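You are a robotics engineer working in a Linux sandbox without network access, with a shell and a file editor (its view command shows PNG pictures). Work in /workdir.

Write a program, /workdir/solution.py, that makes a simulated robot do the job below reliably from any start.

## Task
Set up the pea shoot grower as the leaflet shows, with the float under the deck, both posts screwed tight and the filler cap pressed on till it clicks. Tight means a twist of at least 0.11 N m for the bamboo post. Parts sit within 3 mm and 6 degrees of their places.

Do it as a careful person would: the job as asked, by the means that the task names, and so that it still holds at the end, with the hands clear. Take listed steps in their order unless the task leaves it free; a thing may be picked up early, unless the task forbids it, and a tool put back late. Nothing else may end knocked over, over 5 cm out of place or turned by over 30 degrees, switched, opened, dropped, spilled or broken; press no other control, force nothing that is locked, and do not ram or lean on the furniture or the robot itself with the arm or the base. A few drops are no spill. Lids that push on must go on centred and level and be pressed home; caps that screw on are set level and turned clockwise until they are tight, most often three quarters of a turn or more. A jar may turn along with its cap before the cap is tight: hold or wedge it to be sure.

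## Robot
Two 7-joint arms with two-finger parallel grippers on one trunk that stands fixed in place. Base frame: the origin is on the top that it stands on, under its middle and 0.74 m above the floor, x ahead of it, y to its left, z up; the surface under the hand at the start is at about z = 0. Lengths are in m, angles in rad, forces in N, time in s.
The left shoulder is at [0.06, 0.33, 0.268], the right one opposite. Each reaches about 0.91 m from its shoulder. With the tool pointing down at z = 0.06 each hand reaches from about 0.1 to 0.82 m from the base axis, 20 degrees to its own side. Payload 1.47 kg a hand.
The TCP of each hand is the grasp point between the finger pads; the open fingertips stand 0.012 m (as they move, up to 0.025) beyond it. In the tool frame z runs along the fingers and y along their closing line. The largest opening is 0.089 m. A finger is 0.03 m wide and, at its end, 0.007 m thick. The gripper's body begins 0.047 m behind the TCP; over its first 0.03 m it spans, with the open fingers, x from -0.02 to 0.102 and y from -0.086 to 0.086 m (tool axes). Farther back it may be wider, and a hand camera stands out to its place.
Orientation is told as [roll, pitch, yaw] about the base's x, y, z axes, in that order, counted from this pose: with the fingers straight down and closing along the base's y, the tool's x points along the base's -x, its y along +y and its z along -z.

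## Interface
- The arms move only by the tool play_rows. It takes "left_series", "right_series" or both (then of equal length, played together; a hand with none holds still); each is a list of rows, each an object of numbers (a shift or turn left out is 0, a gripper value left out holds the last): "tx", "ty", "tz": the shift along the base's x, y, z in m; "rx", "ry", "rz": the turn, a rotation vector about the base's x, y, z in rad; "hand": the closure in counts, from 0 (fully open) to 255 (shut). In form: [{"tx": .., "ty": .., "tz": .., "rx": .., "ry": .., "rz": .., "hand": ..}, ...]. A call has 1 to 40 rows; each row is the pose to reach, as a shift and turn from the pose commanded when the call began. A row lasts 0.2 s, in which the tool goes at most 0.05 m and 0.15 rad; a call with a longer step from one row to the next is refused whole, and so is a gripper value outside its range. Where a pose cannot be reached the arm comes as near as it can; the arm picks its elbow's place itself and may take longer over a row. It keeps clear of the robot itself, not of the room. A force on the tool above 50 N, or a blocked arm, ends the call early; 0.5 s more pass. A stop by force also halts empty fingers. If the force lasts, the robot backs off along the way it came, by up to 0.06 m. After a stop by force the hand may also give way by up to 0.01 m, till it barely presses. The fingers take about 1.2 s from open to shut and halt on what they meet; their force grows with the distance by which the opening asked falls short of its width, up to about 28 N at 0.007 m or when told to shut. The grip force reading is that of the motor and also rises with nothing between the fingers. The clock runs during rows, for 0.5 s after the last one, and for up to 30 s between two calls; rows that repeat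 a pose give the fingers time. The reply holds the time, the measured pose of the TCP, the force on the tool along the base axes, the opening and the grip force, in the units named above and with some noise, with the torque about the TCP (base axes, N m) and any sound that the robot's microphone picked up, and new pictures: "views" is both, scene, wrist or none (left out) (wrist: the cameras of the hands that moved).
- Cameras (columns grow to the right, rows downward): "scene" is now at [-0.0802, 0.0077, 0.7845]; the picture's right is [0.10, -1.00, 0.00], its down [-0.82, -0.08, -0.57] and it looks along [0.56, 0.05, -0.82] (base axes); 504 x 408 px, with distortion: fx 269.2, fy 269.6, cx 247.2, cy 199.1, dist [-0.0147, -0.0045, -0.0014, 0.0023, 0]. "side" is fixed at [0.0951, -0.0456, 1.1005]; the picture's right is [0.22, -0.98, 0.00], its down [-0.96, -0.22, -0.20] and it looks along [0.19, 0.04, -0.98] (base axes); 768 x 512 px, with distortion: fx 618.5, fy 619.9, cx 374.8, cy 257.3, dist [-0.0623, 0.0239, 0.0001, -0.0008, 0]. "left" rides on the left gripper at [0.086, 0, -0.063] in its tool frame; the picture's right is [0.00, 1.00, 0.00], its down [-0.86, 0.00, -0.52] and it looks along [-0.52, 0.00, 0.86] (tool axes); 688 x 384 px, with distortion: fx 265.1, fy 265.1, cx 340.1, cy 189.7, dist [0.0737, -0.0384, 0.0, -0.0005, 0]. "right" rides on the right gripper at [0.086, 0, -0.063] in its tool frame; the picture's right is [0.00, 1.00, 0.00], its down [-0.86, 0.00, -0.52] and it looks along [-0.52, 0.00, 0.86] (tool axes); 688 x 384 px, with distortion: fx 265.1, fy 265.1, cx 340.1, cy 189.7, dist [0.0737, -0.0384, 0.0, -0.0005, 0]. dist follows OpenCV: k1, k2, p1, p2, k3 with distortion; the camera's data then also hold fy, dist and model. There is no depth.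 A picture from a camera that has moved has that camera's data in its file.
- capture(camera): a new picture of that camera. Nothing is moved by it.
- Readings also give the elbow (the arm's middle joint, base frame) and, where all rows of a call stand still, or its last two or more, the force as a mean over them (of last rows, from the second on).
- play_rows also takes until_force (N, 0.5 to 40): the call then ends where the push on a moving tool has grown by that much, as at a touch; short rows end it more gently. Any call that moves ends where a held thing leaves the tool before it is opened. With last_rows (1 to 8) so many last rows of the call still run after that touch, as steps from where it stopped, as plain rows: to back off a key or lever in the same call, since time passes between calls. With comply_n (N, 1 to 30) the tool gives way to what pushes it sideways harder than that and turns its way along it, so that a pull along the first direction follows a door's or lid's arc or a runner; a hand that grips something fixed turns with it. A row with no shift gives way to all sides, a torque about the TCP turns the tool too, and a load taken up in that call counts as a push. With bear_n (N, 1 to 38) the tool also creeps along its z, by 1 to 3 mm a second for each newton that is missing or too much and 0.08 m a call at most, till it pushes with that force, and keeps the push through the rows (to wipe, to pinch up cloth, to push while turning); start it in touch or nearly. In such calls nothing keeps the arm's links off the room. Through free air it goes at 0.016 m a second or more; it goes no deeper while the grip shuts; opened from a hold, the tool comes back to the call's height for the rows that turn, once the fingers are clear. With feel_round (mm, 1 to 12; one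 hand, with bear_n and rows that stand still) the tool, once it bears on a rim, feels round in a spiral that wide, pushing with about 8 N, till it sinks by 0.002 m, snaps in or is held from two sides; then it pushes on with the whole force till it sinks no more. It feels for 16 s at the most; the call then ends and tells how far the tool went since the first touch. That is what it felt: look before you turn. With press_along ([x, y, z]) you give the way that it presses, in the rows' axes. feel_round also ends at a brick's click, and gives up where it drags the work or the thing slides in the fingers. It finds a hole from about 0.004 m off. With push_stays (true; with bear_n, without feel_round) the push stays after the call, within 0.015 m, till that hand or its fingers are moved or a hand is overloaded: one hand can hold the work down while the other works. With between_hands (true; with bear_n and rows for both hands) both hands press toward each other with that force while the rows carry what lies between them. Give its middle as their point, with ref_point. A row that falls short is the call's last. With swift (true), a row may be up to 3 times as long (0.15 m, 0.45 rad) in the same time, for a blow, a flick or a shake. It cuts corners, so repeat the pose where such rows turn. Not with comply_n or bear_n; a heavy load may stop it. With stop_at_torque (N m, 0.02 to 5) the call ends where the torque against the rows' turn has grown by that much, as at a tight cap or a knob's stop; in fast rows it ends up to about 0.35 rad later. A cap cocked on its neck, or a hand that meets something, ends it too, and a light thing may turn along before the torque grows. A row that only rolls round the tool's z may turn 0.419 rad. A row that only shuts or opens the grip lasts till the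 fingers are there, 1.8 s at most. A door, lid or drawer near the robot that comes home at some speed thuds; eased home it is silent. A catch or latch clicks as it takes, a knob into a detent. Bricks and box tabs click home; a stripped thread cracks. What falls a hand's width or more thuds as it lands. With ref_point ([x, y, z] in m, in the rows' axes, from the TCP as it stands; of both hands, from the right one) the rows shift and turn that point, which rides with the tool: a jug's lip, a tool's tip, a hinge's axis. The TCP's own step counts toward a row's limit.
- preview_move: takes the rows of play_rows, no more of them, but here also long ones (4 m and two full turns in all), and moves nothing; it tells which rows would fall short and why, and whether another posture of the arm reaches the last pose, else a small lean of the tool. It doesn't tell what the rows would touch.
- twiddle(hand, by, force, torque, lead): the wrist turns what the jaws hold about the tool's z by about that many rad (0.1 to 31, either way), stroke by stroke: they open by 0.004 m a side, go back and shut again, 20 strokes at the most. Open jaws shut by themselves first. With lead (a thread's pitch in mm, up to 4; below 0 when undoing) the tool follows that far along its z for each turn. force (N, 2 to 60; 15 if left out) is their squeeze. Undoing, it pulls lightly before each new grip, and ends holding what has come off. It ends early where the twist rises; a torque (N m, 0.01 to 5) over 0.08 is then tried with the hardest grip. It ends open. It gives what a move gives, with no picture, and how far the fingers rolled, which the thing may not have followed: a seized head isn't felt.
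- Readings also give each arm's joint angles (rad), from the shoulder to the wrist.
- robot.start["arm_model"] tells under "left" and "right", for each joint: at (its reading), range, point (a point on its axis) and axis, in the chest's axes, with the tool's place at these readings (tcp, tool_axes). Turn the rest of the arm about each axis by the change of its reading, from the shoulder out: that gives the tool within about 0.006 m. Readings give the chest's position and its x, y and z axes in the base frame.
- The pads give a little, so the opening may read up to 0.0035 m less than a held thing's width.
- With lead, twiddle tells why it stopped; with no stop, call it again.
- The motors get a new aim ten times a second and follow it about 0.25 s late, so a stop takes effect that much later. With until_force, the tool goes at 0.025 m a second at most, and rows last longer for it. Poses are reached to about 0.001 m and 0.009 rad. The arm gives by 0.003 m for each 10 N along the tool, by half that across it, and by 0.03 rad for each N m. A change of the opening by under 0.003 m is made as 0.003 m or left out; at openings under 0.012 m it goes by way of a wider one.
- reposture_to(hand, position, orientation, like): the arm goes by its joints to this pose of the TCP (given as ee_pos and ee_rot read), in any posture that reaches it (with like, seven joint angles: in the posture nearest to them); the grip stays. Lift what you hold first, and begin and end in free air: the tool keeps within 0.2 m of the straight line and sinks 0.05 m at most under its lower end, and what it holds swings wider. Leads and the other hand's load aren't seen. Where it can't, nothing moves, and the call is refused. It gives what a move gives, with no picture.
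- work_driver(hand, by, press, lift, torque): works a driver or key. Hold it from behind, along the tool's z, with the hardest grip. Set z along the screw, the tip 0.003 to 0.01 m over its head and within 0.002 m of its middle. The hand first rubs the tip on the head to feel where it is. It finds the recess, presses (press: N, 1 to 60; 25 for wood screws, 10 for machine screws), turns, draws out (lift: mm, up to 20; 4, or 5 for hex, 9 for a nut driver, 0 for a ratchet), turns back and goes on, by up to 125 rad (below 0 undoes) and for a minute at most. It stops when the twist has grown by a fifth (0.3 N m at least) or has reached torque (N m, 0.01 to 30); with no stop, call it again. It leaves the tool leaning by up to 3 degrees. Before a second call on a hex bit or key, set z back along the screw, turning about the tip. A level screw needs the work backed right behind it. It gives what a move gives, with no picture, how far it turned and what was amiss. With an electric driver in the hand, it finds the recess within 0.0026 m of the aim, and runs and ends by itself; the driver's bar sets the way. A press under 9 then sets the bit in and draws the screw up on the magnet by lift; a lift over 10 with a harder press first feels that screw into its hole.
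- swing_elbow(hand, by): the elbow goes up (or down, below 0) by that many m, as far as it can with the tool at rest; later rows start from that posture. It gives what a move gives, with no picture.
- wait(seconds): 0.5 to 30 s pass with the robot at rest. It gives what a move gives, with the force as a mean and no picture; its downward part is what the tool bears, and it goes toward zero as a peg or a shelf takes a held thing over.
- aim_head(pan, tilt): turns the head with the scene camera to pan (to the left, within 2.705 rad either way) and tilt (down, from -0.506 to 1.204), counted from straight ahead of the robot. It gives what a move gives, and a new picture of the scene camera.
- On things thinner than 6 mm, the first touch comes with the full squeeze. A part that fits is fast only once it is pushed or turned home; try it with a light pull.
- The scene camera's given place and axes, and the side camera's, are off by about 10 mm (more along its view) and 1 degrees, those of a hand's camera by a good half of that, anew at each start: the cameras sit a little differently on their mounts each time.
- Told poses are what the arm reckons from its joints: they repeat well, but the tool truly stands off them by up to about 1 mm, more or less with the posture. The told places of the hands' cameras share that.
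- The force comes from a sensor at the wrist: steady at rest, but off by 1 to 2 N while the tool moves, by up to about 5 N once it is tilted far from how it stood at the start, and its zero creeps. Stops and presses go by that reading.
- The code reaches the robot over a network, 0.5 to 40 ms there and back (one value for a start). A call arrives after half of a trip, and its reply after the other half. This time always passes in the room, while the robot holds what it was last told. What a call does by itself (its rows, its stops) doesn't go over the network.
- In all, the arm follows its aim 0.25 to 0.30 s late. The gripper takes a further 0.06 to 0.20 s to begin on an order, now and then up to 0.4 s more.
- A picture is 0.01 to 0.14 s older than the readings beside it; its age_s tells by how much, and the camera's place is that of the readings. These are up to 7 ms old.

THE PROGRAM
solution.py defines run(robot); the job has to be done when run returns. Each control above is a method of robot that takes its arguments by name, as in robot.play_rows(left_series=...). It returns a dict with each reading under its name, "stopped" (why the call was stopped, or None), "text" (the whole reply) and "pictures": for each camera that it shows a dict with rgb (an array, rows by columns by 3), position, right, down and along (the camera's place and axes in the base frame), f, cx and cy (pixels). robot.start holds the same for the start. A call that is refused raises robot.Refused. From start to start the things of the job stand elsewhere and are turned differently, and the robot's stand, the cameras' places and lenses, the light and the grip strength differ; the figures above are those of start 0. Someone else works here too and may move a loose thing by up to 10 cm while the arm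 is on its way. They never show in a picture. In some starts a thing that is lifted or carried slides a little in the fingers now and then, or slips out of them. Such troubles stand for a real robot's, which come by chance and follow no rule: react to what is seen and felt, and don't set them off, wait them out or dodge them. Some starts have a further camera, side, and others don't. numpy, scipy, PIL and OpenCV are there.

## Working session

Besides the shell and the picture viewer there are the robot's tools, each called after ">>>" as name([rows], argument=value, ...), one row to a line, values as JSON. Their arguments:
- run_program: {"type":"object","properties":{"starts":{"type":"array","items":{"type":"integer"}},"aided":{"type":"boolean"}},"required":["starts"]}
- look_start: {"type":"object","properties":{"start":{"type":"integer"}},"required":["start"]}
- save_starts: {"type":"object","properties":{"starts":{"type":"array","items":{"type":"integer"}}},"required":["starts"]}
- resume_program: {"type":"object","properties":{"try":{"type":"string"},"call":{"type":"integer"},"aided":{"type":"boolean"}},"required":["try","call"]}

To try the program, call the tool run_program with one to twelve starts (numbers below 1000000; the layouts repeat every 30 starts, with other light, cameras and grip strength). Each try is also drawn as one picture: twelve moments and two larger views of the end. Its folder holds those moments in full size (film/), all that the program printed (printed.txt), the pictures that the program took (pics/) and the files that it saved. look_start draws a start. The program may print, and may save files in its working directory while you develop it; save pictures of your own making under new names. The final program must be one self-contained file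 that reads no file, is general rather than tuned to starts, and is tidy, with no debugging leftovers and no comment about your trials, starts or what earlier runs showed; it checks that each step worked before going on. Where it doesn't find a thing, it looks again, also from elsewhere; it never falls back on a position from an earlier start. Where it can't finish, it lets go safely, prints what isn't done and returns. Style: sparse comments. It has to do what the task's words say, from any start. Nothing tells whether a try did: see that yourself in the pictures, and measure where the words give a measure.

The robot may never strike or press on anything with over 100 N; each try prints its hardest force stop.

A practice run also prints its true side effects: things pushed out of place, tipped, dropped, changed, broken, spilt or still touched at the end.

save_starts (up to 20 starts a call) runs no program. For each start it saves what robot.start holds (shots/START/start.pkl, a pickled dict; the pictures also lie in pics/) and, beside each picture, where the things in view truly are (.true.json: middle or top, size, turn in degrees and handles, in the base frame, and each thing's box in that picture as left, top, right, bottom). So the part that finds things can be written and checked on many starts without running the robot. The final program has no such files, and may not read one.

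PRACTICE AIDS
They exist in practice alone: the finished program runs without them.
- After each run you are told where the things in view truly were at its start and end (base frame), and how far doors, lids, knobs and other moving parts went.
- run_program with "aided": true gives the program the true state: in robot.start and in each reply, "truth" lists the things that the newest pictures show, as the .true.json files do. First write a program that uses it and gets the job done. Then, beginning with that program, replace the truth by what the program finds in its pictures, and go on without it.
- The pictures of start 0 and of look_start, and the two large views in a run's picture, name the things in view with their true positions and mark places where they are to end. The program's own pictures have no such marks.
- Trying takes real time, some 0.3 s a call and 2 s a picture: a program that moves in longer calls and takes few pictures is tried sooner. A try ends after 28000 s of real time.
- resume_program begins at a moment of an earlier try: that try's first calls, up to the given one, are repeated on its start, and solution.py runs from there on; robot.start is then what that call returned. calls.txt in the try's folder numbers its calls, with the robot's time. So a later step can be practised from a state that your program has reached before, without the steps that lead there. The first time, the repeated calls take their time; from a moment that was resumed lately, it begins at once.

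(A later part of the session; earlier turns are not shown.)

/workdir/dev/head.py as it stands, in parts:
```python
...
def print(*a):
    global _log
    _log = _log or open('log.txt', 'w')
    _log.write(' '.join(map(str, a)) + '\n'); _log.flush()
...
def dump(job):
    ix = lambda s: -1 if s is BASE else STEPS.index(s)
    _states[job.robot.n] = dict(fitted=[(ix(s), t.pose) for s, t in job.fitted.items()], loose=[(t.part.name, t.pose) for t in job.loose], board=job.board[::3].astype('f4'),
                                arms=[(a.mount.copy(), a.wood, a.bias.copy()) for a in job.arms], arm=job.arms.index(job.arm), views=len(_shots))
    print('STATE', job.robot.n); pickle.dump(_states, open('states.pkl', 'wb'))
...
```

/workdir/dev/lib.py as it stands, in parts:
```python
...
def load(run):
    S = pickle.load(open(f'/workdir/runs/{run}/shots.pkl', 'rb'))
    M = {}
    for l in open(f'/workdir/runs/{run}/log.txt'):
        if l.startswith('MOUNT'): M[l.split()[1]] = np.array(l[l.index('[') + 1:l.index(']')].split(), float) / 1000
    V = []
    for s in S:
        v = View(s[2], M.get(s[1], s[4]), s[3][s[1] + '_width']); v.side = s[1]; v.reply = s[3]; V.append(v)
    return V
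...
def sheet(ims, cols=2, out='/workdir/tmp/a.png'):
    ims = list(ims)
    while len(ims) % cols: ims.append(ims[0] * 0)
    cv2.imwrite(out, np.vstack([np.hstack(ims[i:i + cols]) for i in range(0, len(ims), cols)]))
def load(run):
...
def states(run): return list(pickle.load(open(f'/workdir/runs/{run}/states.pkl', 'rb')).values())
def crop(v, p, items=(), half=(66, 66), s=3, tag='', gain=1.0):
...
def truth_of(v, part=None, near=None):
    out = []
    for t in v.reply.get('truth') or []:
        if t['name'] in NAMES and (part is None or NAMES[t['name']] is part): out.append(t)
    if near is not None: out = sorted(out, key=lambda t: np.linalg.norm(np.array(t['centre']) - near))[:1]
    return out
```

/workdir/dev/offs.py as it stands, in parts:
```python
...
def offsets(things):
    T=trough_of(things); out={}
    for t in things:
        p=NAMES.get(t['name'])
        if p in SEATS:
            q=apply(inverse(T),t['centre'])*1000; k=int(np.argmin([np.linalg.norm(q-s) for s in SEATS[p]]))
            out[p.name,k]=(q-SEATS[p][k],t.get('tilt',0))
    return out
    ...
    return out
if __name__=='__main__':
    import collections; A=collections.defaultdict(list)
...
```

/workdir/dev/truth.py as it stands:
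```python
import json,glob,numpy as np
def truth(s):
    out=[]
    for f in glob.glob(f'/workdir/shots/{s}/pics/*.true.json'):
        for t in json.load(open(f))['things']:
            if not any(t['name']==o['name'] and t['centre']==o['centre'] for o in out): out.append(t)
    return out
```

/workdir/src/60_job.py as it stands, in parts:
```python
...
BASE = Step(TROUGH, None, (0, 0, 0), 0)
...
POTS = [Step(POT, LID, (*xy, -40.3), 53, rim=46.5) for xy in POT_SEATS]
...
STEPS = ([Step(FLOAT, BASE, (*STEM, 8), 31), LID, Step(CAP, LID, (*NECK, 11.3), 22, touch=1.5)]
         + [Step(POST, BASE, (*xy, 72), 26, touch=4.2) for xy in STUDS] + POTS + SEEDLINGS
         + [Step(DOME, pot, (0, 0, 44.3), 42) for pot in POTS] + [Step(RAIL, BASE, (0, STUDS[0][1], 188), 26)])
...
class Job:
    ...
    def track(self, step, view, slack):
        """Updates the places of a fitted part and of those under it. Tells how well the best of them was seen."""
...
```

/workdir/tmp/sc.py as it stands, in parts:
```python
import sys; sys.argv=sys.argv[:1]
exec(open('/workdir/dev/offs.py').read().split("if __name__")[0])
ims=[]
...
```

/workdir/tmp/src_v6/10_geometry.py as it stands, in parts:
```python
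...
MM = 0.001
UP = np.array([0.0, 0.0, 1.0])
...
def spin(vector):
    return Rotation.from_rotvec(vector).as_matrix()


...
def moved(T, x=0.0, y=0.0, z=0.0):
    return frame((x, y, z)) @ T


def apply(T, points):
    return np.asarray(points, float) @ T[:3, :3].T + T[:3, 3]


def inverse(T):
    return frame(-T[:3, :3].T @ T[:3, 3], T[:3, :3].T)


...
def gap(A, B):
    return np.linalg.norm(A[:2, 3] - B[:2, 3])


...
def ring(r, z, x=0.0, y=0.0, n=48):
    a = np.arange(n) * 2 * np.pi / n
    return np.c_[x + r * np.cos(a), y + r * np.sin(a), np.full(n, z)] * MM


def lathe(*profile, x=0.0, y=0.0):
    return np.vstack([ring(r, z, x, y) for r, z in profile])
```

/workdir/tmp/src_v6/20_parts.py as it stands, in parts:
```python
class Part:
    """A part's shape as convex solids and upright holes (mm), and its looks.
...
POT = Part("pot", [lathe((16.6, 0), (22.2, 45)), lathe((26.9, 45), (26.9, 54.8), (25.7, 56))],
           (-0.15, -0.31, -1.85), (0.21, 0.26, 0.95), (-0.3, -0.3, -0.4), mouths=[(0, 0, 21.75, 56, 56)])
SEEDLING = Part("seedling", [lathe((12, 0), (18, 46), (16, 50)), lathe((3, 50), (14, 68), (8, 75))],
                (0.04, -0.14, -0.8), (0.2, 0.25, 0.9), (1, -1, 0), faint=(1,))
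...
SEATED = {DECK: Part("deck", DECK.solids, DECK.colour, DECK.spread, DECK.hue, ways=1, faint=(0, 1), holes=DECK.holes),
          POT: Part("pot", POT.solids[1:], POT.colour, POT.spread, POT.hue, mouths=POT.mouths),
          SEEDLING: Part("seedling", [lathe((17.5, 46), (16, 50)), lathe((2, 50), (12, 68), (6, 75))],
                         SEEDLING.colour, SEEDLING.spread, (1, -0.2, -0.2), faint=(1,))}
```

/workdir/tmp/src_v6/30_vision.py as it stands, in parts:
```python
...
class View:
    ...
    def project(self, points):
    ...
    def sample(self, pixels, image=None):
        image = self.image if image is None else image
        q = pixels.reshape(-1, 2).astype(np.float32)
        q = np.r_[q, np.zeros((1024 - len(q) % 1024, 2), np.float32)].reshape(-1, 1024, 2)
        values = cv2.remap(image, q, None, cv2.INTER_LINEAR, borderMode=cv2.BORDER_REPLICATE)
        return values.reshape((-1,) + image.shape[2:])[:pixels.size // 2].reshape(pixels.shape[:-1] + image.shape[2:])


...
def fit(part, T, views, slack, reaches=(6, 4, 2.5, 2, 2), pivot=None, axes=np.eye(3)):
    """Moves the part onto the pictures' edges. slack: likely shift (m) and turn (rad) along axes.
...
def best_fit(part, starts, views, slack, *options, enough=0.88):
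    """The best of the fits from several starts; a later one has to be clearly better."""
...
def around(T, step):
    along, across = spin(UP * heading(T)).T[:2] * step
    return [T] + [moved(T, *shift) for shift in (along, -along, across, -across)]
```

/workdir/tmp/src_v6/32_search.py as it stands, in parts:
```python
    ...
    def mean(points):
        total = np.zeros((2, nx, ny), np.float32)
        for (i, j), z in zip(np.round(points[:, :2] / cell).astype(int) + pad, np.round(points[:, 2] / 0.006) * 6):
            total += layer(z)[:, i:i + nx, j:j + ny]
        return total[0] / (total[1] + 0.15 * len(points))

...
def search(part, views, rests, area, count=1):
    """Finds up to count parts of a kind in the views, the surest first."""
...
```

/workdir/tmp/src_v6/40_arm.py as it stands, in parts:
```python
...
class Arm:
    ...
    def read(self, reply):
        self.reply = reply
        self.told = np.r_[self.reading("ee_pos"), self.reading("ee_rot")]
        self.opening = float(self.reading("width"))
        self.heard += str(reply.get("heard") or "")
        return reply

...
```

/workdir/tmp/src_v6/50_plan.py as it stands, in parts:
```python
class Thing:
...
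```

View /workdir/tmp/a.png

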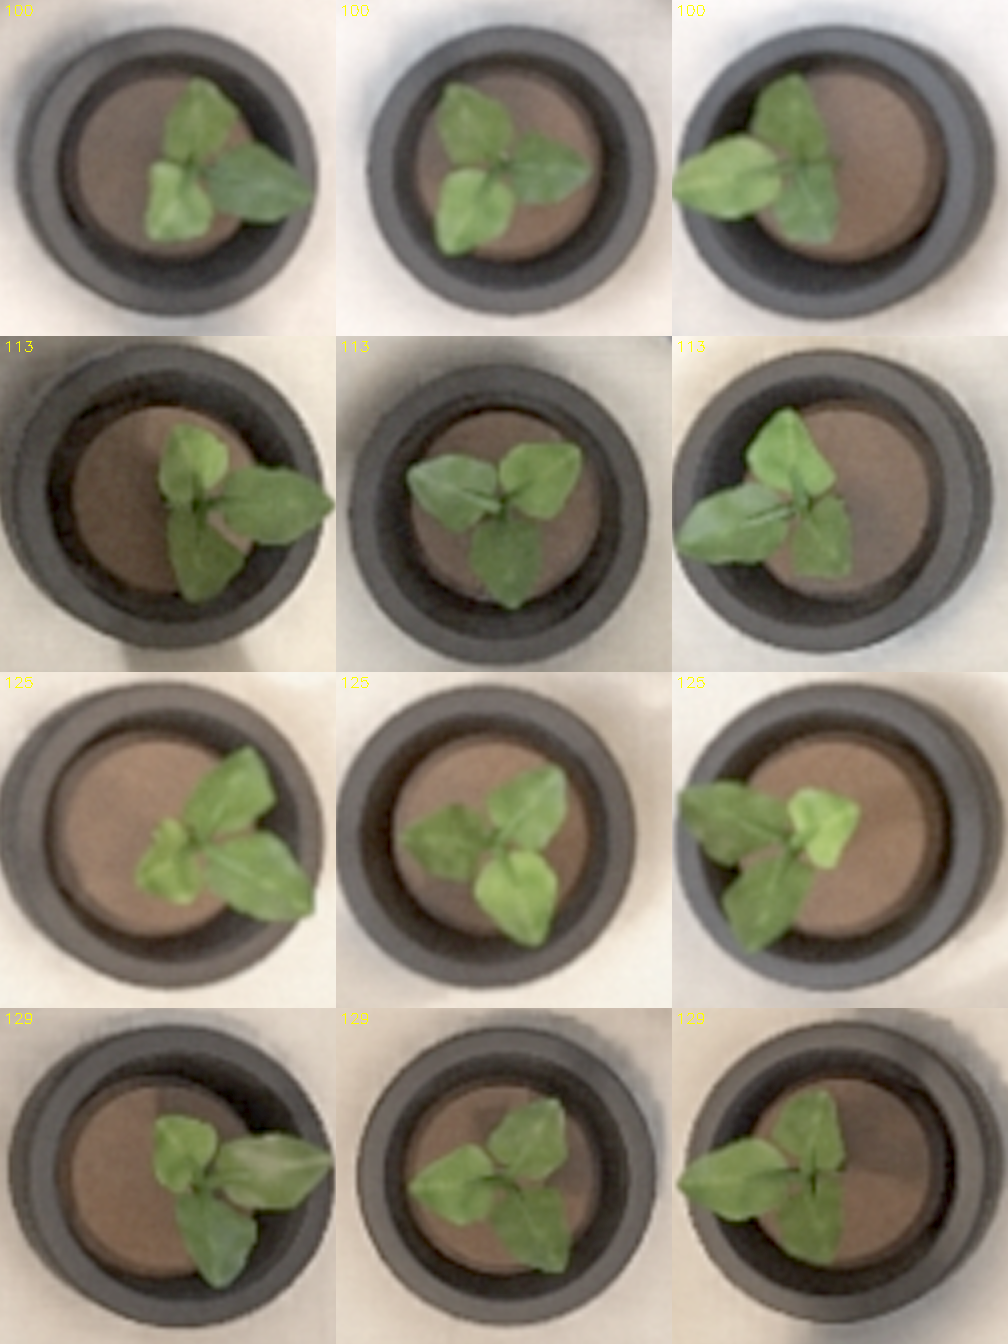

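```bash
cd /workdir && cat > tmp/sf.py <<'E'
import sys; sys.argv=sys.argv[:1]
exec(open('/workdir/dev/offs.py').read().split("if __name__")[0])
import os
data=[]
for d in sorted(glob.glob('/workdir/runs/035_start*')):
    run=d.split('/')[-1]; V=load(run); st=[s for s in states(run) if len(s['fitted'])==12][0]; F=dict(st['fitted'])
    idx=[int(l.split()[1]) for l in open(d+'/log.txt') if l.startswith('STRAY')]
    for i in {idx[0],idx[-1]}:
        v=V[i]
        for k in range(3):
            pot,sh=fit(SEATED[POT],F[5+k],[v],[.002,.002,0,0,0,0],(6,3,2,2))
            tp=truth_of(v,POT,pot[:3,3])[0]['centre']; ts=truth_of(v,SEEDLING,pot[:3,3])[0]['centre']
            data.append((v,pot,np.subtract(ts,tp)[:2],np.array(ts)[:2],F[-1],k))
pickle.dump(data,open('/workdir/tmp/sf.pkl','wb'))
E
python3 tmp/sf.py; cat > tmp/sg.py <<'E'
exec(open('/workdir/dev/lib.py').read())
data=pickle.load(open('/workdir/tmp/sf.pkl','rb'))
def test(tag,solids,hue,faint=()):
    P=Part('s',solids,SEEDLING.colour,SEEDLING.spread,hue,faint=faint); E=[];S=[];rad=[]
    for v,pot,rel,ts,tr,k in data:
        T,sh=fit(P,moved(pot,z=0.0038),[v],[.002,.002,0,0,0,0],(6,3,2,2))
        e=((T-pot)[:2,3]-rel)*1000@tr[:2,:2]; E.append(np.r_[e,e[0]*(k-1)]); S.append(sh)
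    E=np.array(E); print(tag,'mean',E.mean(0),'sd',E[:,:2].std(0),'max %.1f'%np.linalg.norm(E[:,:2],axis=1).max(),'share %.2f min %.2f'%(np.mean(S),min(S)))
test('now',SEATED[SEEDLING].solids,(1,-.2,-.2),(1,))
for hue in ((1,-.2,-.2),(1,-.6,-.1),(1,-1,0),(2,-1.7,0),(2,-2,0)):
  for r in (16,17,18):
    test((hue,r),[lathe((r,49),(r,49.1))],hue)
E
python3 tmp/sg.py
```

```text
now mean [-0.03  0.19  0.4 ] sd [1.29 0.87] max 3.3 share 0.76 min 0.44
((1, -0.2, -0.2), 16) mean [ 0.17 -0.02 -0.1 ] sd [1.02 0.78] max 3.6 share 0.69 min 0.41
((1, -0.2, -0.2), 17) mean [0.11 0.14 0.05] sd [1.16 0.81] max 2.6 share 0.70 min 0.47
((1, -0.2, -0.2), 18) mean [-0.04  0.15  0.05] sd [1.13 1.27] max 2.9 share 0.52 min 0.27
((1, -0.6, -0.1), 16) mean [ 0.17 -0.13 -0.16] sd [1.1  0.85] max 3.6 share 0.66 min 0.44
((1, -0.6, -0.1), 17) mean [ 0.08  0.11 -0.02] sd [1.21 0.82] max 2.6 share 0.69 min 0.49
((1, -0.6, -0.1), 18) mean [-0.09  0.14  0.05] sd [1.12 1.28] max 2.8 share 0.50 min 0.28
((1, -1, 0), 16) mean [-0.06  0.09 -0.05] sd [1.1  0.96] max 2.3 share 0.06 min 0.00
((1, -1, 0), 17) mean [ 0.04 -0.1  -0.26] sd [1.16 0.85] max 4.8 share 0.12 min 0.00
((1, -1, 0), 18) mean [ 0.15 -0.28 -1.53] sd [2.28 1.09] max 4.5 share 0.25 min 0.00
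((2, -1.7, 0), 16) mean [ 0.17 -0.09 -0.09] sd [1.01 0.83] max 3.4 share 0.61 min 0.36
((2, -1.7, 0), 17) mean [0.17 0.08 0.07] sd [1.2  0.82] max 2.6 share 0.61 min 0.40
((2, -1.7, 0), 18) mean [-0.06  0.08 -0.04] sd [1.14 1.14] max 2.8 share 0.49 min 0.22
((2, -2, 0), 16) mean [-0.05  0.09 -0.13] sd [1.1  1.02] max 2.7 share 0.17 min 0.00
((2, -2, 0), 17) mean [ 0.02 -0.08 -0.19] sd [1.22 0.9 ] max 3.5 share 0.23 min 0.00
((2, -2, 0), 18) mean [ 0.05 -0.3  -1.34] sd [2.16 1.24] max 4.6 share 0.32 min 0.00
```

```bash
cd /workdir && cat > tmp/sh.py <<'E'
exec(open('/workdir/dev/lib.py').read())
data=pickle.load(open('/workdir/tmp/sf.pkl','rb'))
print(truth_of(data[0][0],SEEDLING)[0]); print(truth_of(data[0][0],POT)[0])
def test(tag,solids,hue,faint=(),dump=False):
    P=Part('s',solids,SEEDLING.colour,SEEDLING.spread,hue,faint=faint); E=[];S=[];M=[]
    for v,pot,rel,ts,tr,k in data:
        T,sh=fit(P,moved(pot,z=0.0038),[v],[.002,.002,0,0,0,0],(6,3,2,2))
        t=truth_of(v,SEEDLING,pot[:3,3])[0]
        e=((T-pot)[:2,3]-rel)*1000@spin(UP*np.radians(t['yaw']))[:2,:2]; E.append(e); S.append(sh); M.append((T-pot)[:2,3]*1000)
    E=np.array(E); M=np.array(M); print(tag,'mean',E.mean(0),'sd',E.std(0),'max %.1f'%np.linalg.norm(E-E.mean(0),axis=1).max(),'share %.2f min %.2f'%(np.mean(S),min(S)),'meas rms %.2f max %.2f'%(np.sqrt((M**2).sum(1).mean()),np.linalg.norm(M,axis=1).max()))
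    if dump: print(np.sort(np.linalg.norm(M,axis=1)).round(1))
test('now',SEATED[SEEDLING].solids,(1,-.2,-.2),(1,))
for hue in ((1,-.2,-.2),(1,-.6,-.1),(2,-1.7,0)):
  for r in (16,16.5,17):
    test((hue,r),[lathe((r,49),(r,49.1))],hue,dump=r==16.5 and hue[0]==2)
E
python3 tmp/sh.py
```

```text
{'name': 'seedling', 'centre': [0.248, -0.009, 0.066], 'size': [0.036, 0.036, 0.075], 'yaw': -75.0, 'tilt': 0, 'foot_top_z': [0.029, 0.104]}
{'name': 'plant pot', 'centre': [0.247, -0.008, 0.053], 'size': [0.054, 0.054, 0.056], 'yaw': -163.0, 'tilt': 0, 'foot_top_z': [0.025, 0.081]}
now mean [ 0.07 -0.2 ] sd [1.2 1. ] max 3.3 share 0.76 min 0.44 meas rms 1.14 max 2.83
((1, -0.2, -0.2), 16) mean [ 0.12 -0.26] sd [0.86 0.92] max 3.4 share 0.69 min 0.41 meas rms 1.05 max 1.99
((1, -0.2, -0.2), 16.5) mean [ 0.09 -0.28] sd [0.85 0.91] max 2.9 share 0.78 min 0.51 meas rms 1.17 max 1.99
((1, -0.2, -0.2), 17) mean [ 0.11 -0.32] sd [0.98 0.97] max 2.3 share 0.70 min 0.47 meas rms 1.12 max 2.07
((1, -0.6, -0.1), 16) mean [ 0.11 -0.28] sd [1.03 0.91] max 3.4 share 0.66 min 0.44 meas rms 1.05 max 2.00
((1, -0.6, -0.1), 16.5) mean [ 0.04 -0.4 ] sd [0.98 0.93] max 2.9 share 0.74 min 0.51 meas rms 1.08 max 1.85
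((1, -0.6, -0.1), 17) mean [ 0.12 -0.33] sd [1.05 0.96] max 2.3 share 0.69 min 0.49 meas rms 1.06 max 2.06
((2, -1.7, 0), 16) mean [ 0.04 -0.31] sd [0.93 0.88] max 3.2 share 0.61 min 0.36 meas rms 1.08 max 2.00
((2, -1.7, 0), 16.5) mean [-0.04 -0.37] sd [0.89 0.88] max 2.9 share 0.68 min 0.46 meas rms 1.13 max 1.93
[0.1 0.2 0.3 0.3 0.3 0.3 0.3 0.3 0.3 0.4 0.5 0.6 0.6 0.6 0.6 0.6 0.7 0.7 0.8 0.8 0.8 0.8 0.8 0.8 0.8 0.8 0.9 0.9 0.9 0.9 1.  1.  1.  1.  1.1 1.1 1.1 1.1 1.1 1.1 1.1 1.2 1.2 1.3 1.3 1.3 1.3 1.3 1.3 1.4 1.4 1.4 1.4 1.4
 1.4 1.4 1.5 1.5 1.5 1.5 1.6 1.6 1.6 1.6 1.7 1.8 1.8 1.9 1.9]
((2, -1.7, 0), 17) mean [-0.04 -0.3 ] sd [1.01 1.01] max 2.5 share 0.61 min 0.40 meas rms 1.02 max 1.82
```

```bash
cd /workdir && cat > tmp/si.py <<'E'
exec(open('/workdir/dev/lib.py').read())
data=pickle.load(open('/workdir/tmp/sf.pkl','rb'))
P=Part('s',[lathe((16.5,49),(16.5,49.1))],SEEDLING.colour,SEEDLING.spread,(1,-.2,-.2)); R=[]
for v,pot,rel,ts,tr,k in data:
    T,sh=fit(P,moved(pot,z=0.0038),[v],[.002,.002,0,0,0,0],(6,3,2,2))
    t=truth_of(v,SEEDLING,pot[:3,3])[0]; tp=truth_of(v,POT,pot[:3,3])[0]
    R.append((np.linalg.norm((T-pot)[:2,3]-rel),v,pot,T,rel,t,tp,k,tr))
R.sort(key=lambda r:-r[0]); ims=[]
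for e,v,pot,T,rel,t,tp,k,tr in R[:18:2]:
    print('%.1f'%(e*1000),k,'meas',(T-pot)[:2,3]*1000,'true',rel*1000,'pot err',(pot[:2,3]-tp['centre'][:2])*1000,t['yaw'],t['tilt'],t['foot_top_z'],tp['tilt'])
    ims.append(crop(v,T[:3,3]+[0,0,0.05],[(P,T),(SEATED[POT],pot)],half=(42,42),s=4,tag='%.1f'%(e*1000),gain=1.6))
sheet(ims,cols=3)
m=np.array([(r[3]-r[2])[:2,3] for r in R])*1000; t=np.array([r[4] for r in R])*1000
print(np.linalg.lstsq(m,t,rcond=None)[0],np.corrcoef(m.ravel(),t.ravel())[0,1],t.std(0),m.std(0))
E
python3 tmp/si.py
```

```text
3.1 2 meas [-0.85 -0.2 ] true [2. 1.] pot err [-0.52  1.41] -126.0 0 [0.029, 0.104] 0
2.6 0 meas [-1.24 -0.33] true [0. 2.] pot err [1.   0.18] -39.0 0 [0.029, 0.104] 0
2.5 0 meas [-0.14 -0.26] true [1. 2.] pot err [0.44 0.64] -5.0 0 [0.029, 0.104] 0
2.0 0 meas [ 0.95 -0.44] true [-1.  0.] pot err [0.97 0.43] -122.0 0 [0.029, 0.104] 0
1.7 0 meas [-0.03 -0.39] true [1. 1.] pot err [ 0.82 -0.12] -5.0 0 [0.029, 0.104] 0
1.6 1 meas [0.85 0.16] true [ 2. -1.] pot err [ 0.02 -0.75] -60.0 0 [0.029, 0.104] 0
1.5 1 meas [-0.99 -0.18] true [0. 1.] pot err [ 0.96 -1.15] -65.0 0 [0.029, 0.104] 0
1.4 0 meas [-0.16 -0.83] true [1. 0.] pot err [ 0.44 -0.01] -75.0 0 [0.029, 0.104] 0
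1.4 2 meas [ 0.61 -0.34] true [1. 1.] pot err [1.79 0.98] 36.0 0 [0.029, 0.104] 0
[[ 0.57  0.02]
 [-0.05  0.99]] 0.5892789305086865 [0.98 1.09] [0.92 0.7 ]
```

View /workdir/tmp/a.png

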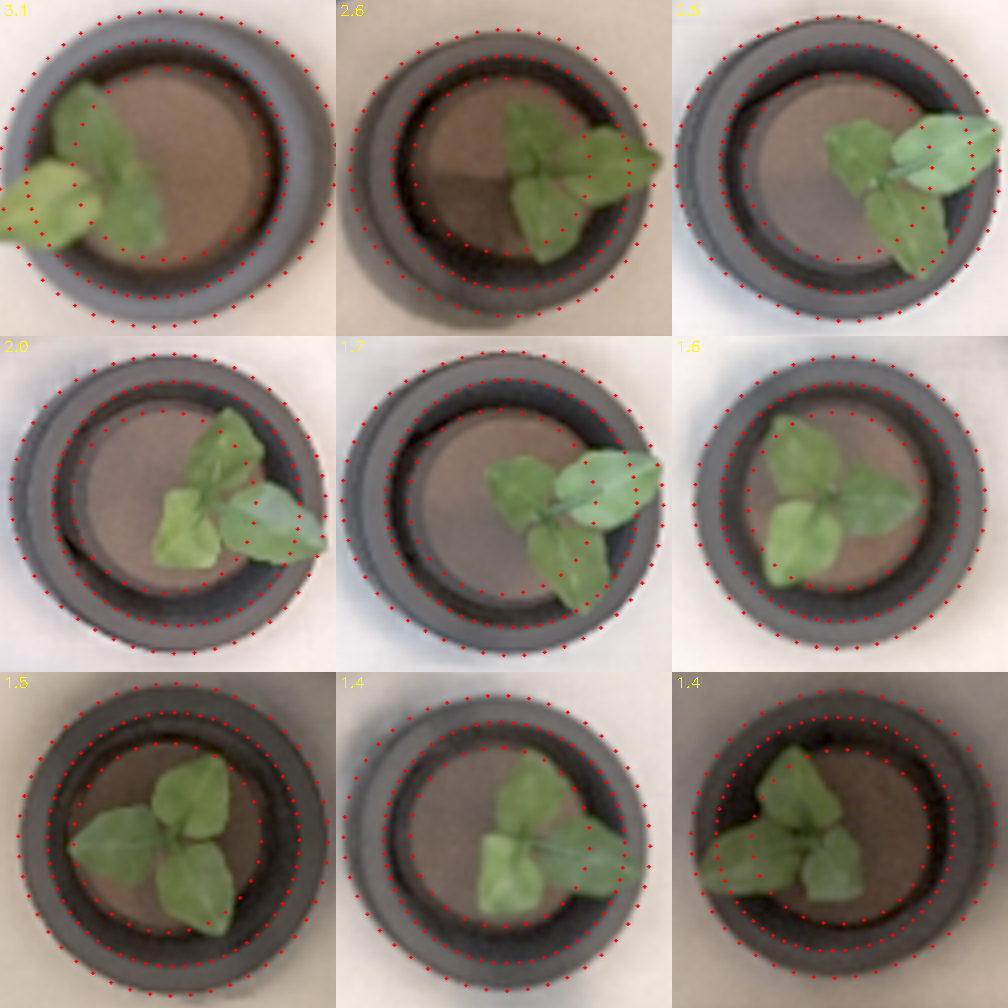

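```bash
cd /workdir && cat > tmp/sf.py <<'E'
import sys; sys.argv=sys.argv[:1]
exec(open('/workdir/dev/offs.py').read().split("if __name__")[0])
class R:
    Refused = KeyError
    def __init__(s): s.start = pickle.load(open('/workdir/shots/0/start.pkl', 'rb'))
data=[]
for d in sorted(glob.glob('/workdir/runs/035_start*')):
    run=d.split('/')[-1]; V=load(run); st=[s for s in states(run) if len(s['fitted'])==12][0]
    idx=[int(l.split()[1]) for l in open(d+'/log.txt') if l.startswith('STRAY')]
    for i in idx:
        v=V[i]; j=Job(R())
        for n,T in st['fitted']:
            s = BASE if n < 0 else STEPS[n]; j.fitted[s] = Thing(s.part, T); j.fitted[s].look = SEATED.get(s.part, s.part)
        for _ in range(2):
            for s in POTS: j.track(s,v,0.002)
        o=offsets(v.reply['truth'])
        for k in range(3):
            data.append((v,j.fitted[POTS[k]].pose,j.fitted[BASE].pose,k,o['seedling',k][0][:2],o['pot',k][0][:2],run))
pickle.dump(data,open('/workdir/tmp/sf.pkl','wb'))
E
python3 tmp/sf.py; cat > tmp/sg.py <<'E'
exec(open('/workdir/dev/lib.py').read())
data=pickle.load(open('/workdir/tmp/sf.pkl','rb'))
def ev(tag,f):
    E=[];M=[]
    for v,pot,tr,k,ts,tp,run in data:
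        T=f(v,moved(pot,z=0.0038)); e=((inverse(tr)@T)[:2,3]-POTS[k].home[:2,3])*1000-(ts if tag!='pot' else tp); E.append(np.r_[e,e[0]*(k-1)*1.5]); M.append(gap(T,pot)*1000)
    E=np.array(E); r=np.linalg.norm(E[:,:2],axis=1); print(tag,'mean',E.mean(0),'sd',E[:,:2].std(0),'p90 %.1f max %.1f'%(np.percentile(r,90),r.max()),'rel rms %.2f max %.2f'%(np.sqrt(np.mean(np.square(M))),max(M)))
def edge(solids,hue,mouths=(),multi=False):
    P=Part('s',solids,SEEDLING.colour,SEEDLING.spread,hue,mouths=mouths)
    return lambda v,T: best_fit(P,around(T,0.0015) if multi else [T],[v],[.002,.002,0,0,0,0],(2,2,2) if multi else (6,3,2,2),enough=2)[0]
G=np.mgrid[-3:3.01:0.25,-3:3.01:0.25,0:1].reshape(3,-1).T*MM
def chroma(r,z,d,kind):
    def f(v,T):
        a,b=(v.sample(v.project(apply(T,ring(rr,z))[None]+G[:,None])) for rr in (r-d,r+d))
        g={'lrg':lambda c:np.log((c[...,0]+6)/(c[...,1]+6)),'rg':lambda c:c[...,0]-c[...,1],'lrb':lambda c:np.log((c[...,0]+6)/(c[...,2]+6))}[kind[:3].strip()]
        s=g(a)-g(b)
        if kind.endswith('m'):
            c=v.sample(v.project(apply(T,ring(16,z)))); rg=np.log((c[:,0]+6)/(c[:,1]+6)); s=s[:,rg>np.percentile(rg,80)-0.2]
        return moved(T,*G[np.argmax(s.mean(1))])
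    return f
if __name__=='__main__':
  ev('pot',lambda v,T:T); ev('none',lambda v,T:T)
  for r in (16.5,17.5,18): ev(('edge',r),edge([lathe((r,47),(r,47.1))],(1,-.2,-.2)))
  ev('two',edge([lathe((18,46),(18,46.1))],(1,-.2,-.2),[(0,0,16,50,50)]))
  ev('two multi',edge([lathe((18,46),(18,46.1))],(1,-.2,-.2),[(0,0,16,50,50)],True))
  for kind in ('lrg','lrgm','rg ','rg m','lrbm'):
    for r in (17,18): ev((kind,r),chroma(r,47,1.2,kind))
E
python3 tmp/sg.py
```

```text
pot mean [ 0.02 -0.01 -0.2 ] sd [0.47 0.45] p90 1.0 max 1.5 rel rms 0.00 max 0.00
none mean [ 0.12  0.08 -0.4 ] sd [1.19 1.03] p90 2.3 max 3.0 rel rms 0.00 max 0.00
('edge', 16.5) mean [0.21 0.18 0.44] sd [1.19 0.71] p90 2.1 max 2.7 rel rms 1.31 max 2.55
('edge', 17.5) mean [0.02 0.25 0.13] sd [1.1  0.93] p90 2.2 max 3.6 rel rms 1.03 max 2.43
('edge', 18) mean [0.06 0.28 0.34] sd [1.18 1.18] p90 2.6 max 4.0 rel rms 1.03 max 2.66
two mean [ 0.16  0.06 -0.01] sd [0.73 0.66] p90 1.9 max 2.5 rel rms 1.09 max 2.01
two multi mean [ 0.04  0.12 -0.14] sd [0.61 0.63] p90 1.3 max 2.5 rel rms 1.18 max 2.04
('lrg', 17) mean [-0.54  0.02 -1.9 ] sd [2.58 1.86] p90 4.4 max 5.7 rel rms 2.88 max 4.07
('lrg', 18) mean [-0.09 -0.07 -1.41] sd [2.06 1.3 ] p90 3.6 max 5.7 rel rms 2.05 max 4.07
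('lrgm', 17) mean [-0.17 -0.03 -2.2 ] sd [2.81 1.79] p90 4.6 max 5.9 rel rms 2.71 max 4.24
('lrgm', 18) mean [-0.09 -0.16 -1.35] sd [2.01 1.22] p90 3.5 max 4.0 rel rms 1.84 max 3.25
('rg ', 17) mean [-0.2   0.3   0.58] sd [0.95 0.67] p90 1.9 max 2.4 rel rms 1.67 max 3.47
('rg ', 18) mean [-0.11  0.17  0.48] sd [1.21 0.68] p90 2.1 max 4.6 rel rms 1.84 max 3.35
('rg m', 17) mean [-0.07  0.26  0.92] sd [1.06 0.63] p90 1.9 max 2.8 rel rms 1.58 max 3.25
('rg m', 18) mean [-0.13  0.27  1.12] sd [1.32 0.62] p90 2.3 max 3.1 rel rms 1.91 max 3.75
('lrbm', 17) mean [-0.62 -0.26 -1.8 ] sd [2.68 1.56] p90 4.3 max 5.7 rel rms 2.81 max 4.07
('lrbm', 18) mean [-0.18 -0.22 -0.94] sd [2.26 1.27] p90 3.7 max 5.5 rel rms 2.20 max 3.75
```

```bash
cd /workdir && cat > tmp/sj.py <<'E'
__name__='x'
exec(open('/workdir/tmp/sg.py').read())
from multiprocessing import Pool
import itertools,os
cases=list(itertools.product((17.6,18),(46,47.5),(15.6,16,16.4),(50,)))
k=int(sys.argv[1])
for r1,z1,r2,z2 in cases[k::4]:
    ev((r1,z1,r2,z2),edge([lathe((r1,z1),(r1,z1+.1))],(1,-.2,-.2),[(0,0,r2,z2,z2)],True))
E
nproc; for k in 0 1 2 3; do OMP_NUM_THREADS=1 python3 tmp/sj.py $k & done; wait
```

```text
2
(17.6, 47.5, 15.6, 50) mean [ 0.24 -0.04 -0.38] sd [1.  0.7] p90 1.7 max 3.5 rel rms 0.94 max 2.29
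(18, 46, 16, 50) mean [ 0.04  0.12 -0.14] sd [0.61 0.63] p90 1.3 max 2.5 rel rms 1.18 max 2.04
(18, 47.5, 16.4, 50) mean [ 0.05  0.11 -0.06] sd [0.63 0.58] p90 1.3 max 2.4 rel rms 1.08 max 1.94
(17.6, 46, 16.4, 50) mean [0.09 0.17 0.01] sd [0.62 0.66] p90 1.4 max 2.8 rel rms 1.10 max 1.80
(18, 46, 15.6, 50) mean [ 0.12 -0.02 -0.21] sd [0.92 0.76] p90 1.8 max 3.7 rel rms 1.03 max 2.26
(18, 47.5, 16, 50) mean [ 0.01  0.05 -0.28] sd [0.66 0.59] p90 1.3 max 2.5 rel rms 1.17 max 2.03
(17.6, 46, 15.6, 50) mean [ 0.25  0.04 -0.14] sd [0.96 0.77] p90 2.0 max 3.7 rel rms 0.90 max 1.94
(17.6, 47.5, 16, 50) mean [ 0.06  0.11 -0.37] sd [0.71 0.64] p90 1.4 max 3.4 rel rms 1.05 max 2.07
(18, 46, 16.4, 50) mean [0.08 0.16 0.11] sd [0.59 0.58] p90 1.2 max 2.3 rel rms 1.19 max 2.17
(17.6, 46, 16, 50) mean [ 0.13  0.14 -0.12] sd [0.78 0.68] p90 1.7 max 3.1 rel rms 1.08 max 2.01
(17.6, 47.5, 16.4, 50) mean [ 0.01  0.16 -0.27] sd [0.67 0.7 ] p90 1.4 max 2.0 rel rms 0.98 max 1.78
(18, 47.5, 15.6, 50) mean [ 0.17 -0.07 -0.39] sd [0.97 0.8 ] p90 1.9 max 3.8 rel rms 1.08 max 2.31
```

```bash
cd /workdir && cat > tmp/sn.py <<'E'
import sys,glob,re,numpy as np
np.set_printoptions(precision=1,suppress=True,linewidth=200)
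for d in sorted(glob.glob('/workdir/runs/%s_start*'%sys.argv[1])):
    L=open(d+'/log.txt').read().splitlines(); S=[i for i,l in enumerate(L) if l.startswith('STRAY')]
    for a,b in zip(S,S[1:]):
        A,B=(np.array(L[i].split()[2:],float).reshape(-1,2) for i in (a,b)); k=np.argmax(np.linalg.norm(A[:3],axis=1))
        by=-(A[k]+A[3+k])/2; u=by/np.linalg.norm(by); seg=L[a:b]
        w=[re.search(r' w (\S+) (\S+)',l).groups() for l in seg if l.startswith('#')]
        n=[l for l in seg if 'NUDGE' in l]; tr=[l for l in seg if 'track pot' in l]
        print(d[-3:],k,'asked %.1f moved %.1f deck moved %.1f'%(np.linalg.norm(by),(B[3+k]-A[3+k])@u,(B[6]-A[6])@u),'pot in deck %.1f -> %.1f'%((A[3+k]-A[6])@u,(B[3+k]-B[6])@u),n[0][n[0].index('tilt'):] if n else '',min(w[1:]),tr[0][tr[0].index('share'):] if tr else '')
E
python3 tmp/sn.py 035
```

```text
100 0 asked 1.3 moved 1.3 deck moved 0.1 pot in deck -1.6 -> -0.3 tilt 4.97,-16.19] cost 2.5 along -0.94 ('0.0562', '0.0') share 0.95 moved 3.1
100 1 asked 1.2 moved -0.1 deck moved -0.1 pot in deck 1.0 -> 1.1 tilt -11.54,-12.39] cost 1.8 along -1.00 ('0.0562', '0.1') share 0.95 moved 0.2
100 1 asked 1.2 moved 0.8 deck moved 0.3 pot in deck 1.1 -> 1.6 tilt -7.95,-14.95] cost 1.8 along -0.99 ('0.0562', '0.4') share 0.96 moved 0.2
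103 1 asked 2.3 moved 0.4 deck moved 0.1 pot in deck -0.6 -> -0.3 tilt 0.00,0.00] cost 0.7 along -1.00 ('0.056', '0.0') share 0.97 moved 0.3
103 2 asked 2.2 moved 1.0 deck moved 0.0 pot in deck -1.1 -> -0.1 tilt 7.72,-15.07] cost 2.2 along 1.00 ('0.056', '0.1') share 0.94 moved 0.4
103 1 asked 1.9 moved 0.4 deck moved -0.1 pot in deck -0.3 -> 0.2 tilt 0.00,0.00] cost 0.5 along -1.00 ('0.056', '0.0') share 0.97 moved 0.3
107 2 asked 0.5 moved 0.2 deck moved 0.0 pot in deck -0.0 -> 0.1 tilt 10.22,13.50] cost 1.5 along 0.99 ('0.0557', '0.0') share 0.97 moved 0.1
107 2 asked 0.6 moved 0.8 deck moved 0.1 pot in deck 0.2 -> 0.9 tilt 2.12,16.80] cost 1.4 along 0.98 ('0.0557', '0.0') share 0.99 moved 1.7
108 1 asked 1.5 moved 1.0 deck moved -0.0 pot in deck -0.1 -> 0.9 tilt 0.00,0.00] cost 2.4 along 0.80 ('0.056', '0.1') share 0.99 moved 0.2
108 1 asked 0.9 moved 0.0 deck moved 0.0 pot in deck 0.1 -> 0.2 tilt 5.82,6.28] cost 0.5 along -1.00 ('0.056', '0.2') share 1.00 moved 0.1
108 1 asked 1.1 moved 0.6 deck moved -0.0 pot in deck -0.2 -> 0.4 tilt 4.00,7.57] cost 0.3 along -1.00 ('0.056', '0.0') share 0.97 moved 0.2
113 0 asked 1.9 moved 0.5 deck moved 0.5 pot in deck 0.5 -> 0.5 tilt -16.81,-2.04] cost 3.9 along -0.81 ('0.0561', '0.0') share 0.95 moved 0.8
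113 0 asked 1.5 moved -0.0 deck moved -0.6 pot in deck 0.5 -> 1.1 tilt -16.81,-2.05] cost 4.3 along -0.72 ('0.0561', '0.0') share 0.97 moved 0.8
113 0 asked 1.7 moved 0.7 deck moved 0.9 pot in deck 1.1 -> 1.0 tilt -6.32,15.71] cost 3.9 along -0.73 ('0.0561', '0.9') share 1.00 moved 0.4
124 2 asked 1.1 moved -0.7 deck moved -0.8 pot in deck 0.2 -> 0.3 tilt -16.89,1.26] cost 1.7 along 1.00 ('0.0557', '0.0') share 1.00 moved 0.1
124 2 asked 1.6 moved 1.0 deck moved 0.4 pot in deck 0.3 -> 0.9 tilt -16.88,1.27] cost 1.5 along 1.00 ('0.0557', '0.1') share 0.99 moved 0.3
124 2 asked 1.0 moved 0.0 deck moved 0.0 pot in deck 0.9 -> 0.9 tilt -15.25,-7.35] cost 2.1 along -1.00 ('0.0557', '0.0') share 0.94 moved 0.1
125 2 asked 2.6 moved 1.7 deck moved 0.5 pot in deck -0.2 -> 0.9 tilt -4.91,-16.20] cost 1.9 along -1.00 ('0.0559', '0.5') share 0.96 moved 0.5
125 2 asked 1.1 moved 0.1 deck moved 0.1 pot in deck 0.9 -> 0.9 tilt -4.93,-16.20] cost 1.9 along -1.00 ('0.0559', '0.1') share 0.97 moved 0.4
125 2 asked 1.0 moved 0.3 deck moved 0.2 pot in deck 1.0 -> 1.0 tilt -4.93,-16.20] cost 2.2 along -0.99 ('0.0559', '0.8') share 0.95 moved 0.3
126 0 asked 1.6 moved 1.3 deck moved 0.5 pot in deck -0.5 -> 0.2 tilt -5.05,-6.91] cost 4.2 along 0.97 ('0.0556', '0.7') share 0.96 moved 0.1
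126 2 asked 1.6 moved 1.2 deck moved -0.0 pot in deck -1.0 -> 0.2 tilt -16.84,1.81] cost 3.7 along 0.83 ('0.0556', '0.0') share 0.98 moved 0.6
129 1 asked 2.2 moved 2.2 deck moved 0.1 pot in deck -1.1 -> 1.0 tilt 6.84,-5.15] cost 0.4 along -1.00 ('0.0558', '0.0') share 1.00 moved 0.4
129 0 asked 0.7 moved 1.4 deck moved 0.1 pot in deck 0.1 -> 1.4 tilt 2.05,16.81] cost 2.5 along 0.97 ('0.0558', '0.1') share 1.00 moved 0.6
129 2 asked 1.9 moved 0.8 deck moved 0.0 pot in deck -1.4 -> -0.6 tilt 16.81,-2.05] cost 1.5 along 0.99 ('0.0558', '0.0') share 0.97 moved 0.2
131 0 asked 1.9 moved 1.3 deck moved 0.6 pot in deck -0.4 -> 0.3 tilt -16.80,-2.09] cost 2.5 along -0.95 ('0.056', '0.5') share 0.98 moved 0.8
131 2 asked 1.1 moved -0.1 deck moved -0.2 pot in deck -1.3 -> -1.2 tilt -10.40,-13.36] cost 3.9 along -0.92 ('0.056', '0.1') share 0.98 moved 0.2
131 2 asked 1.2 moved 1.3 deck moved 0.3 pot in deck -0.9 -> 0.1 tilt -10.41,-13.35] cost 2.3 along -1.00 ('0.056', '0.0') share 0.98 moved 0.3
158 0 asked 1.6 moved 0.8 deck moved 0.1 pot in deck -0.6 -> 0.2 tilt 0.99,16.90] cost 0.8 along -1.00 ('0.0559', '0.0') share 0.98 moved 1.1
```

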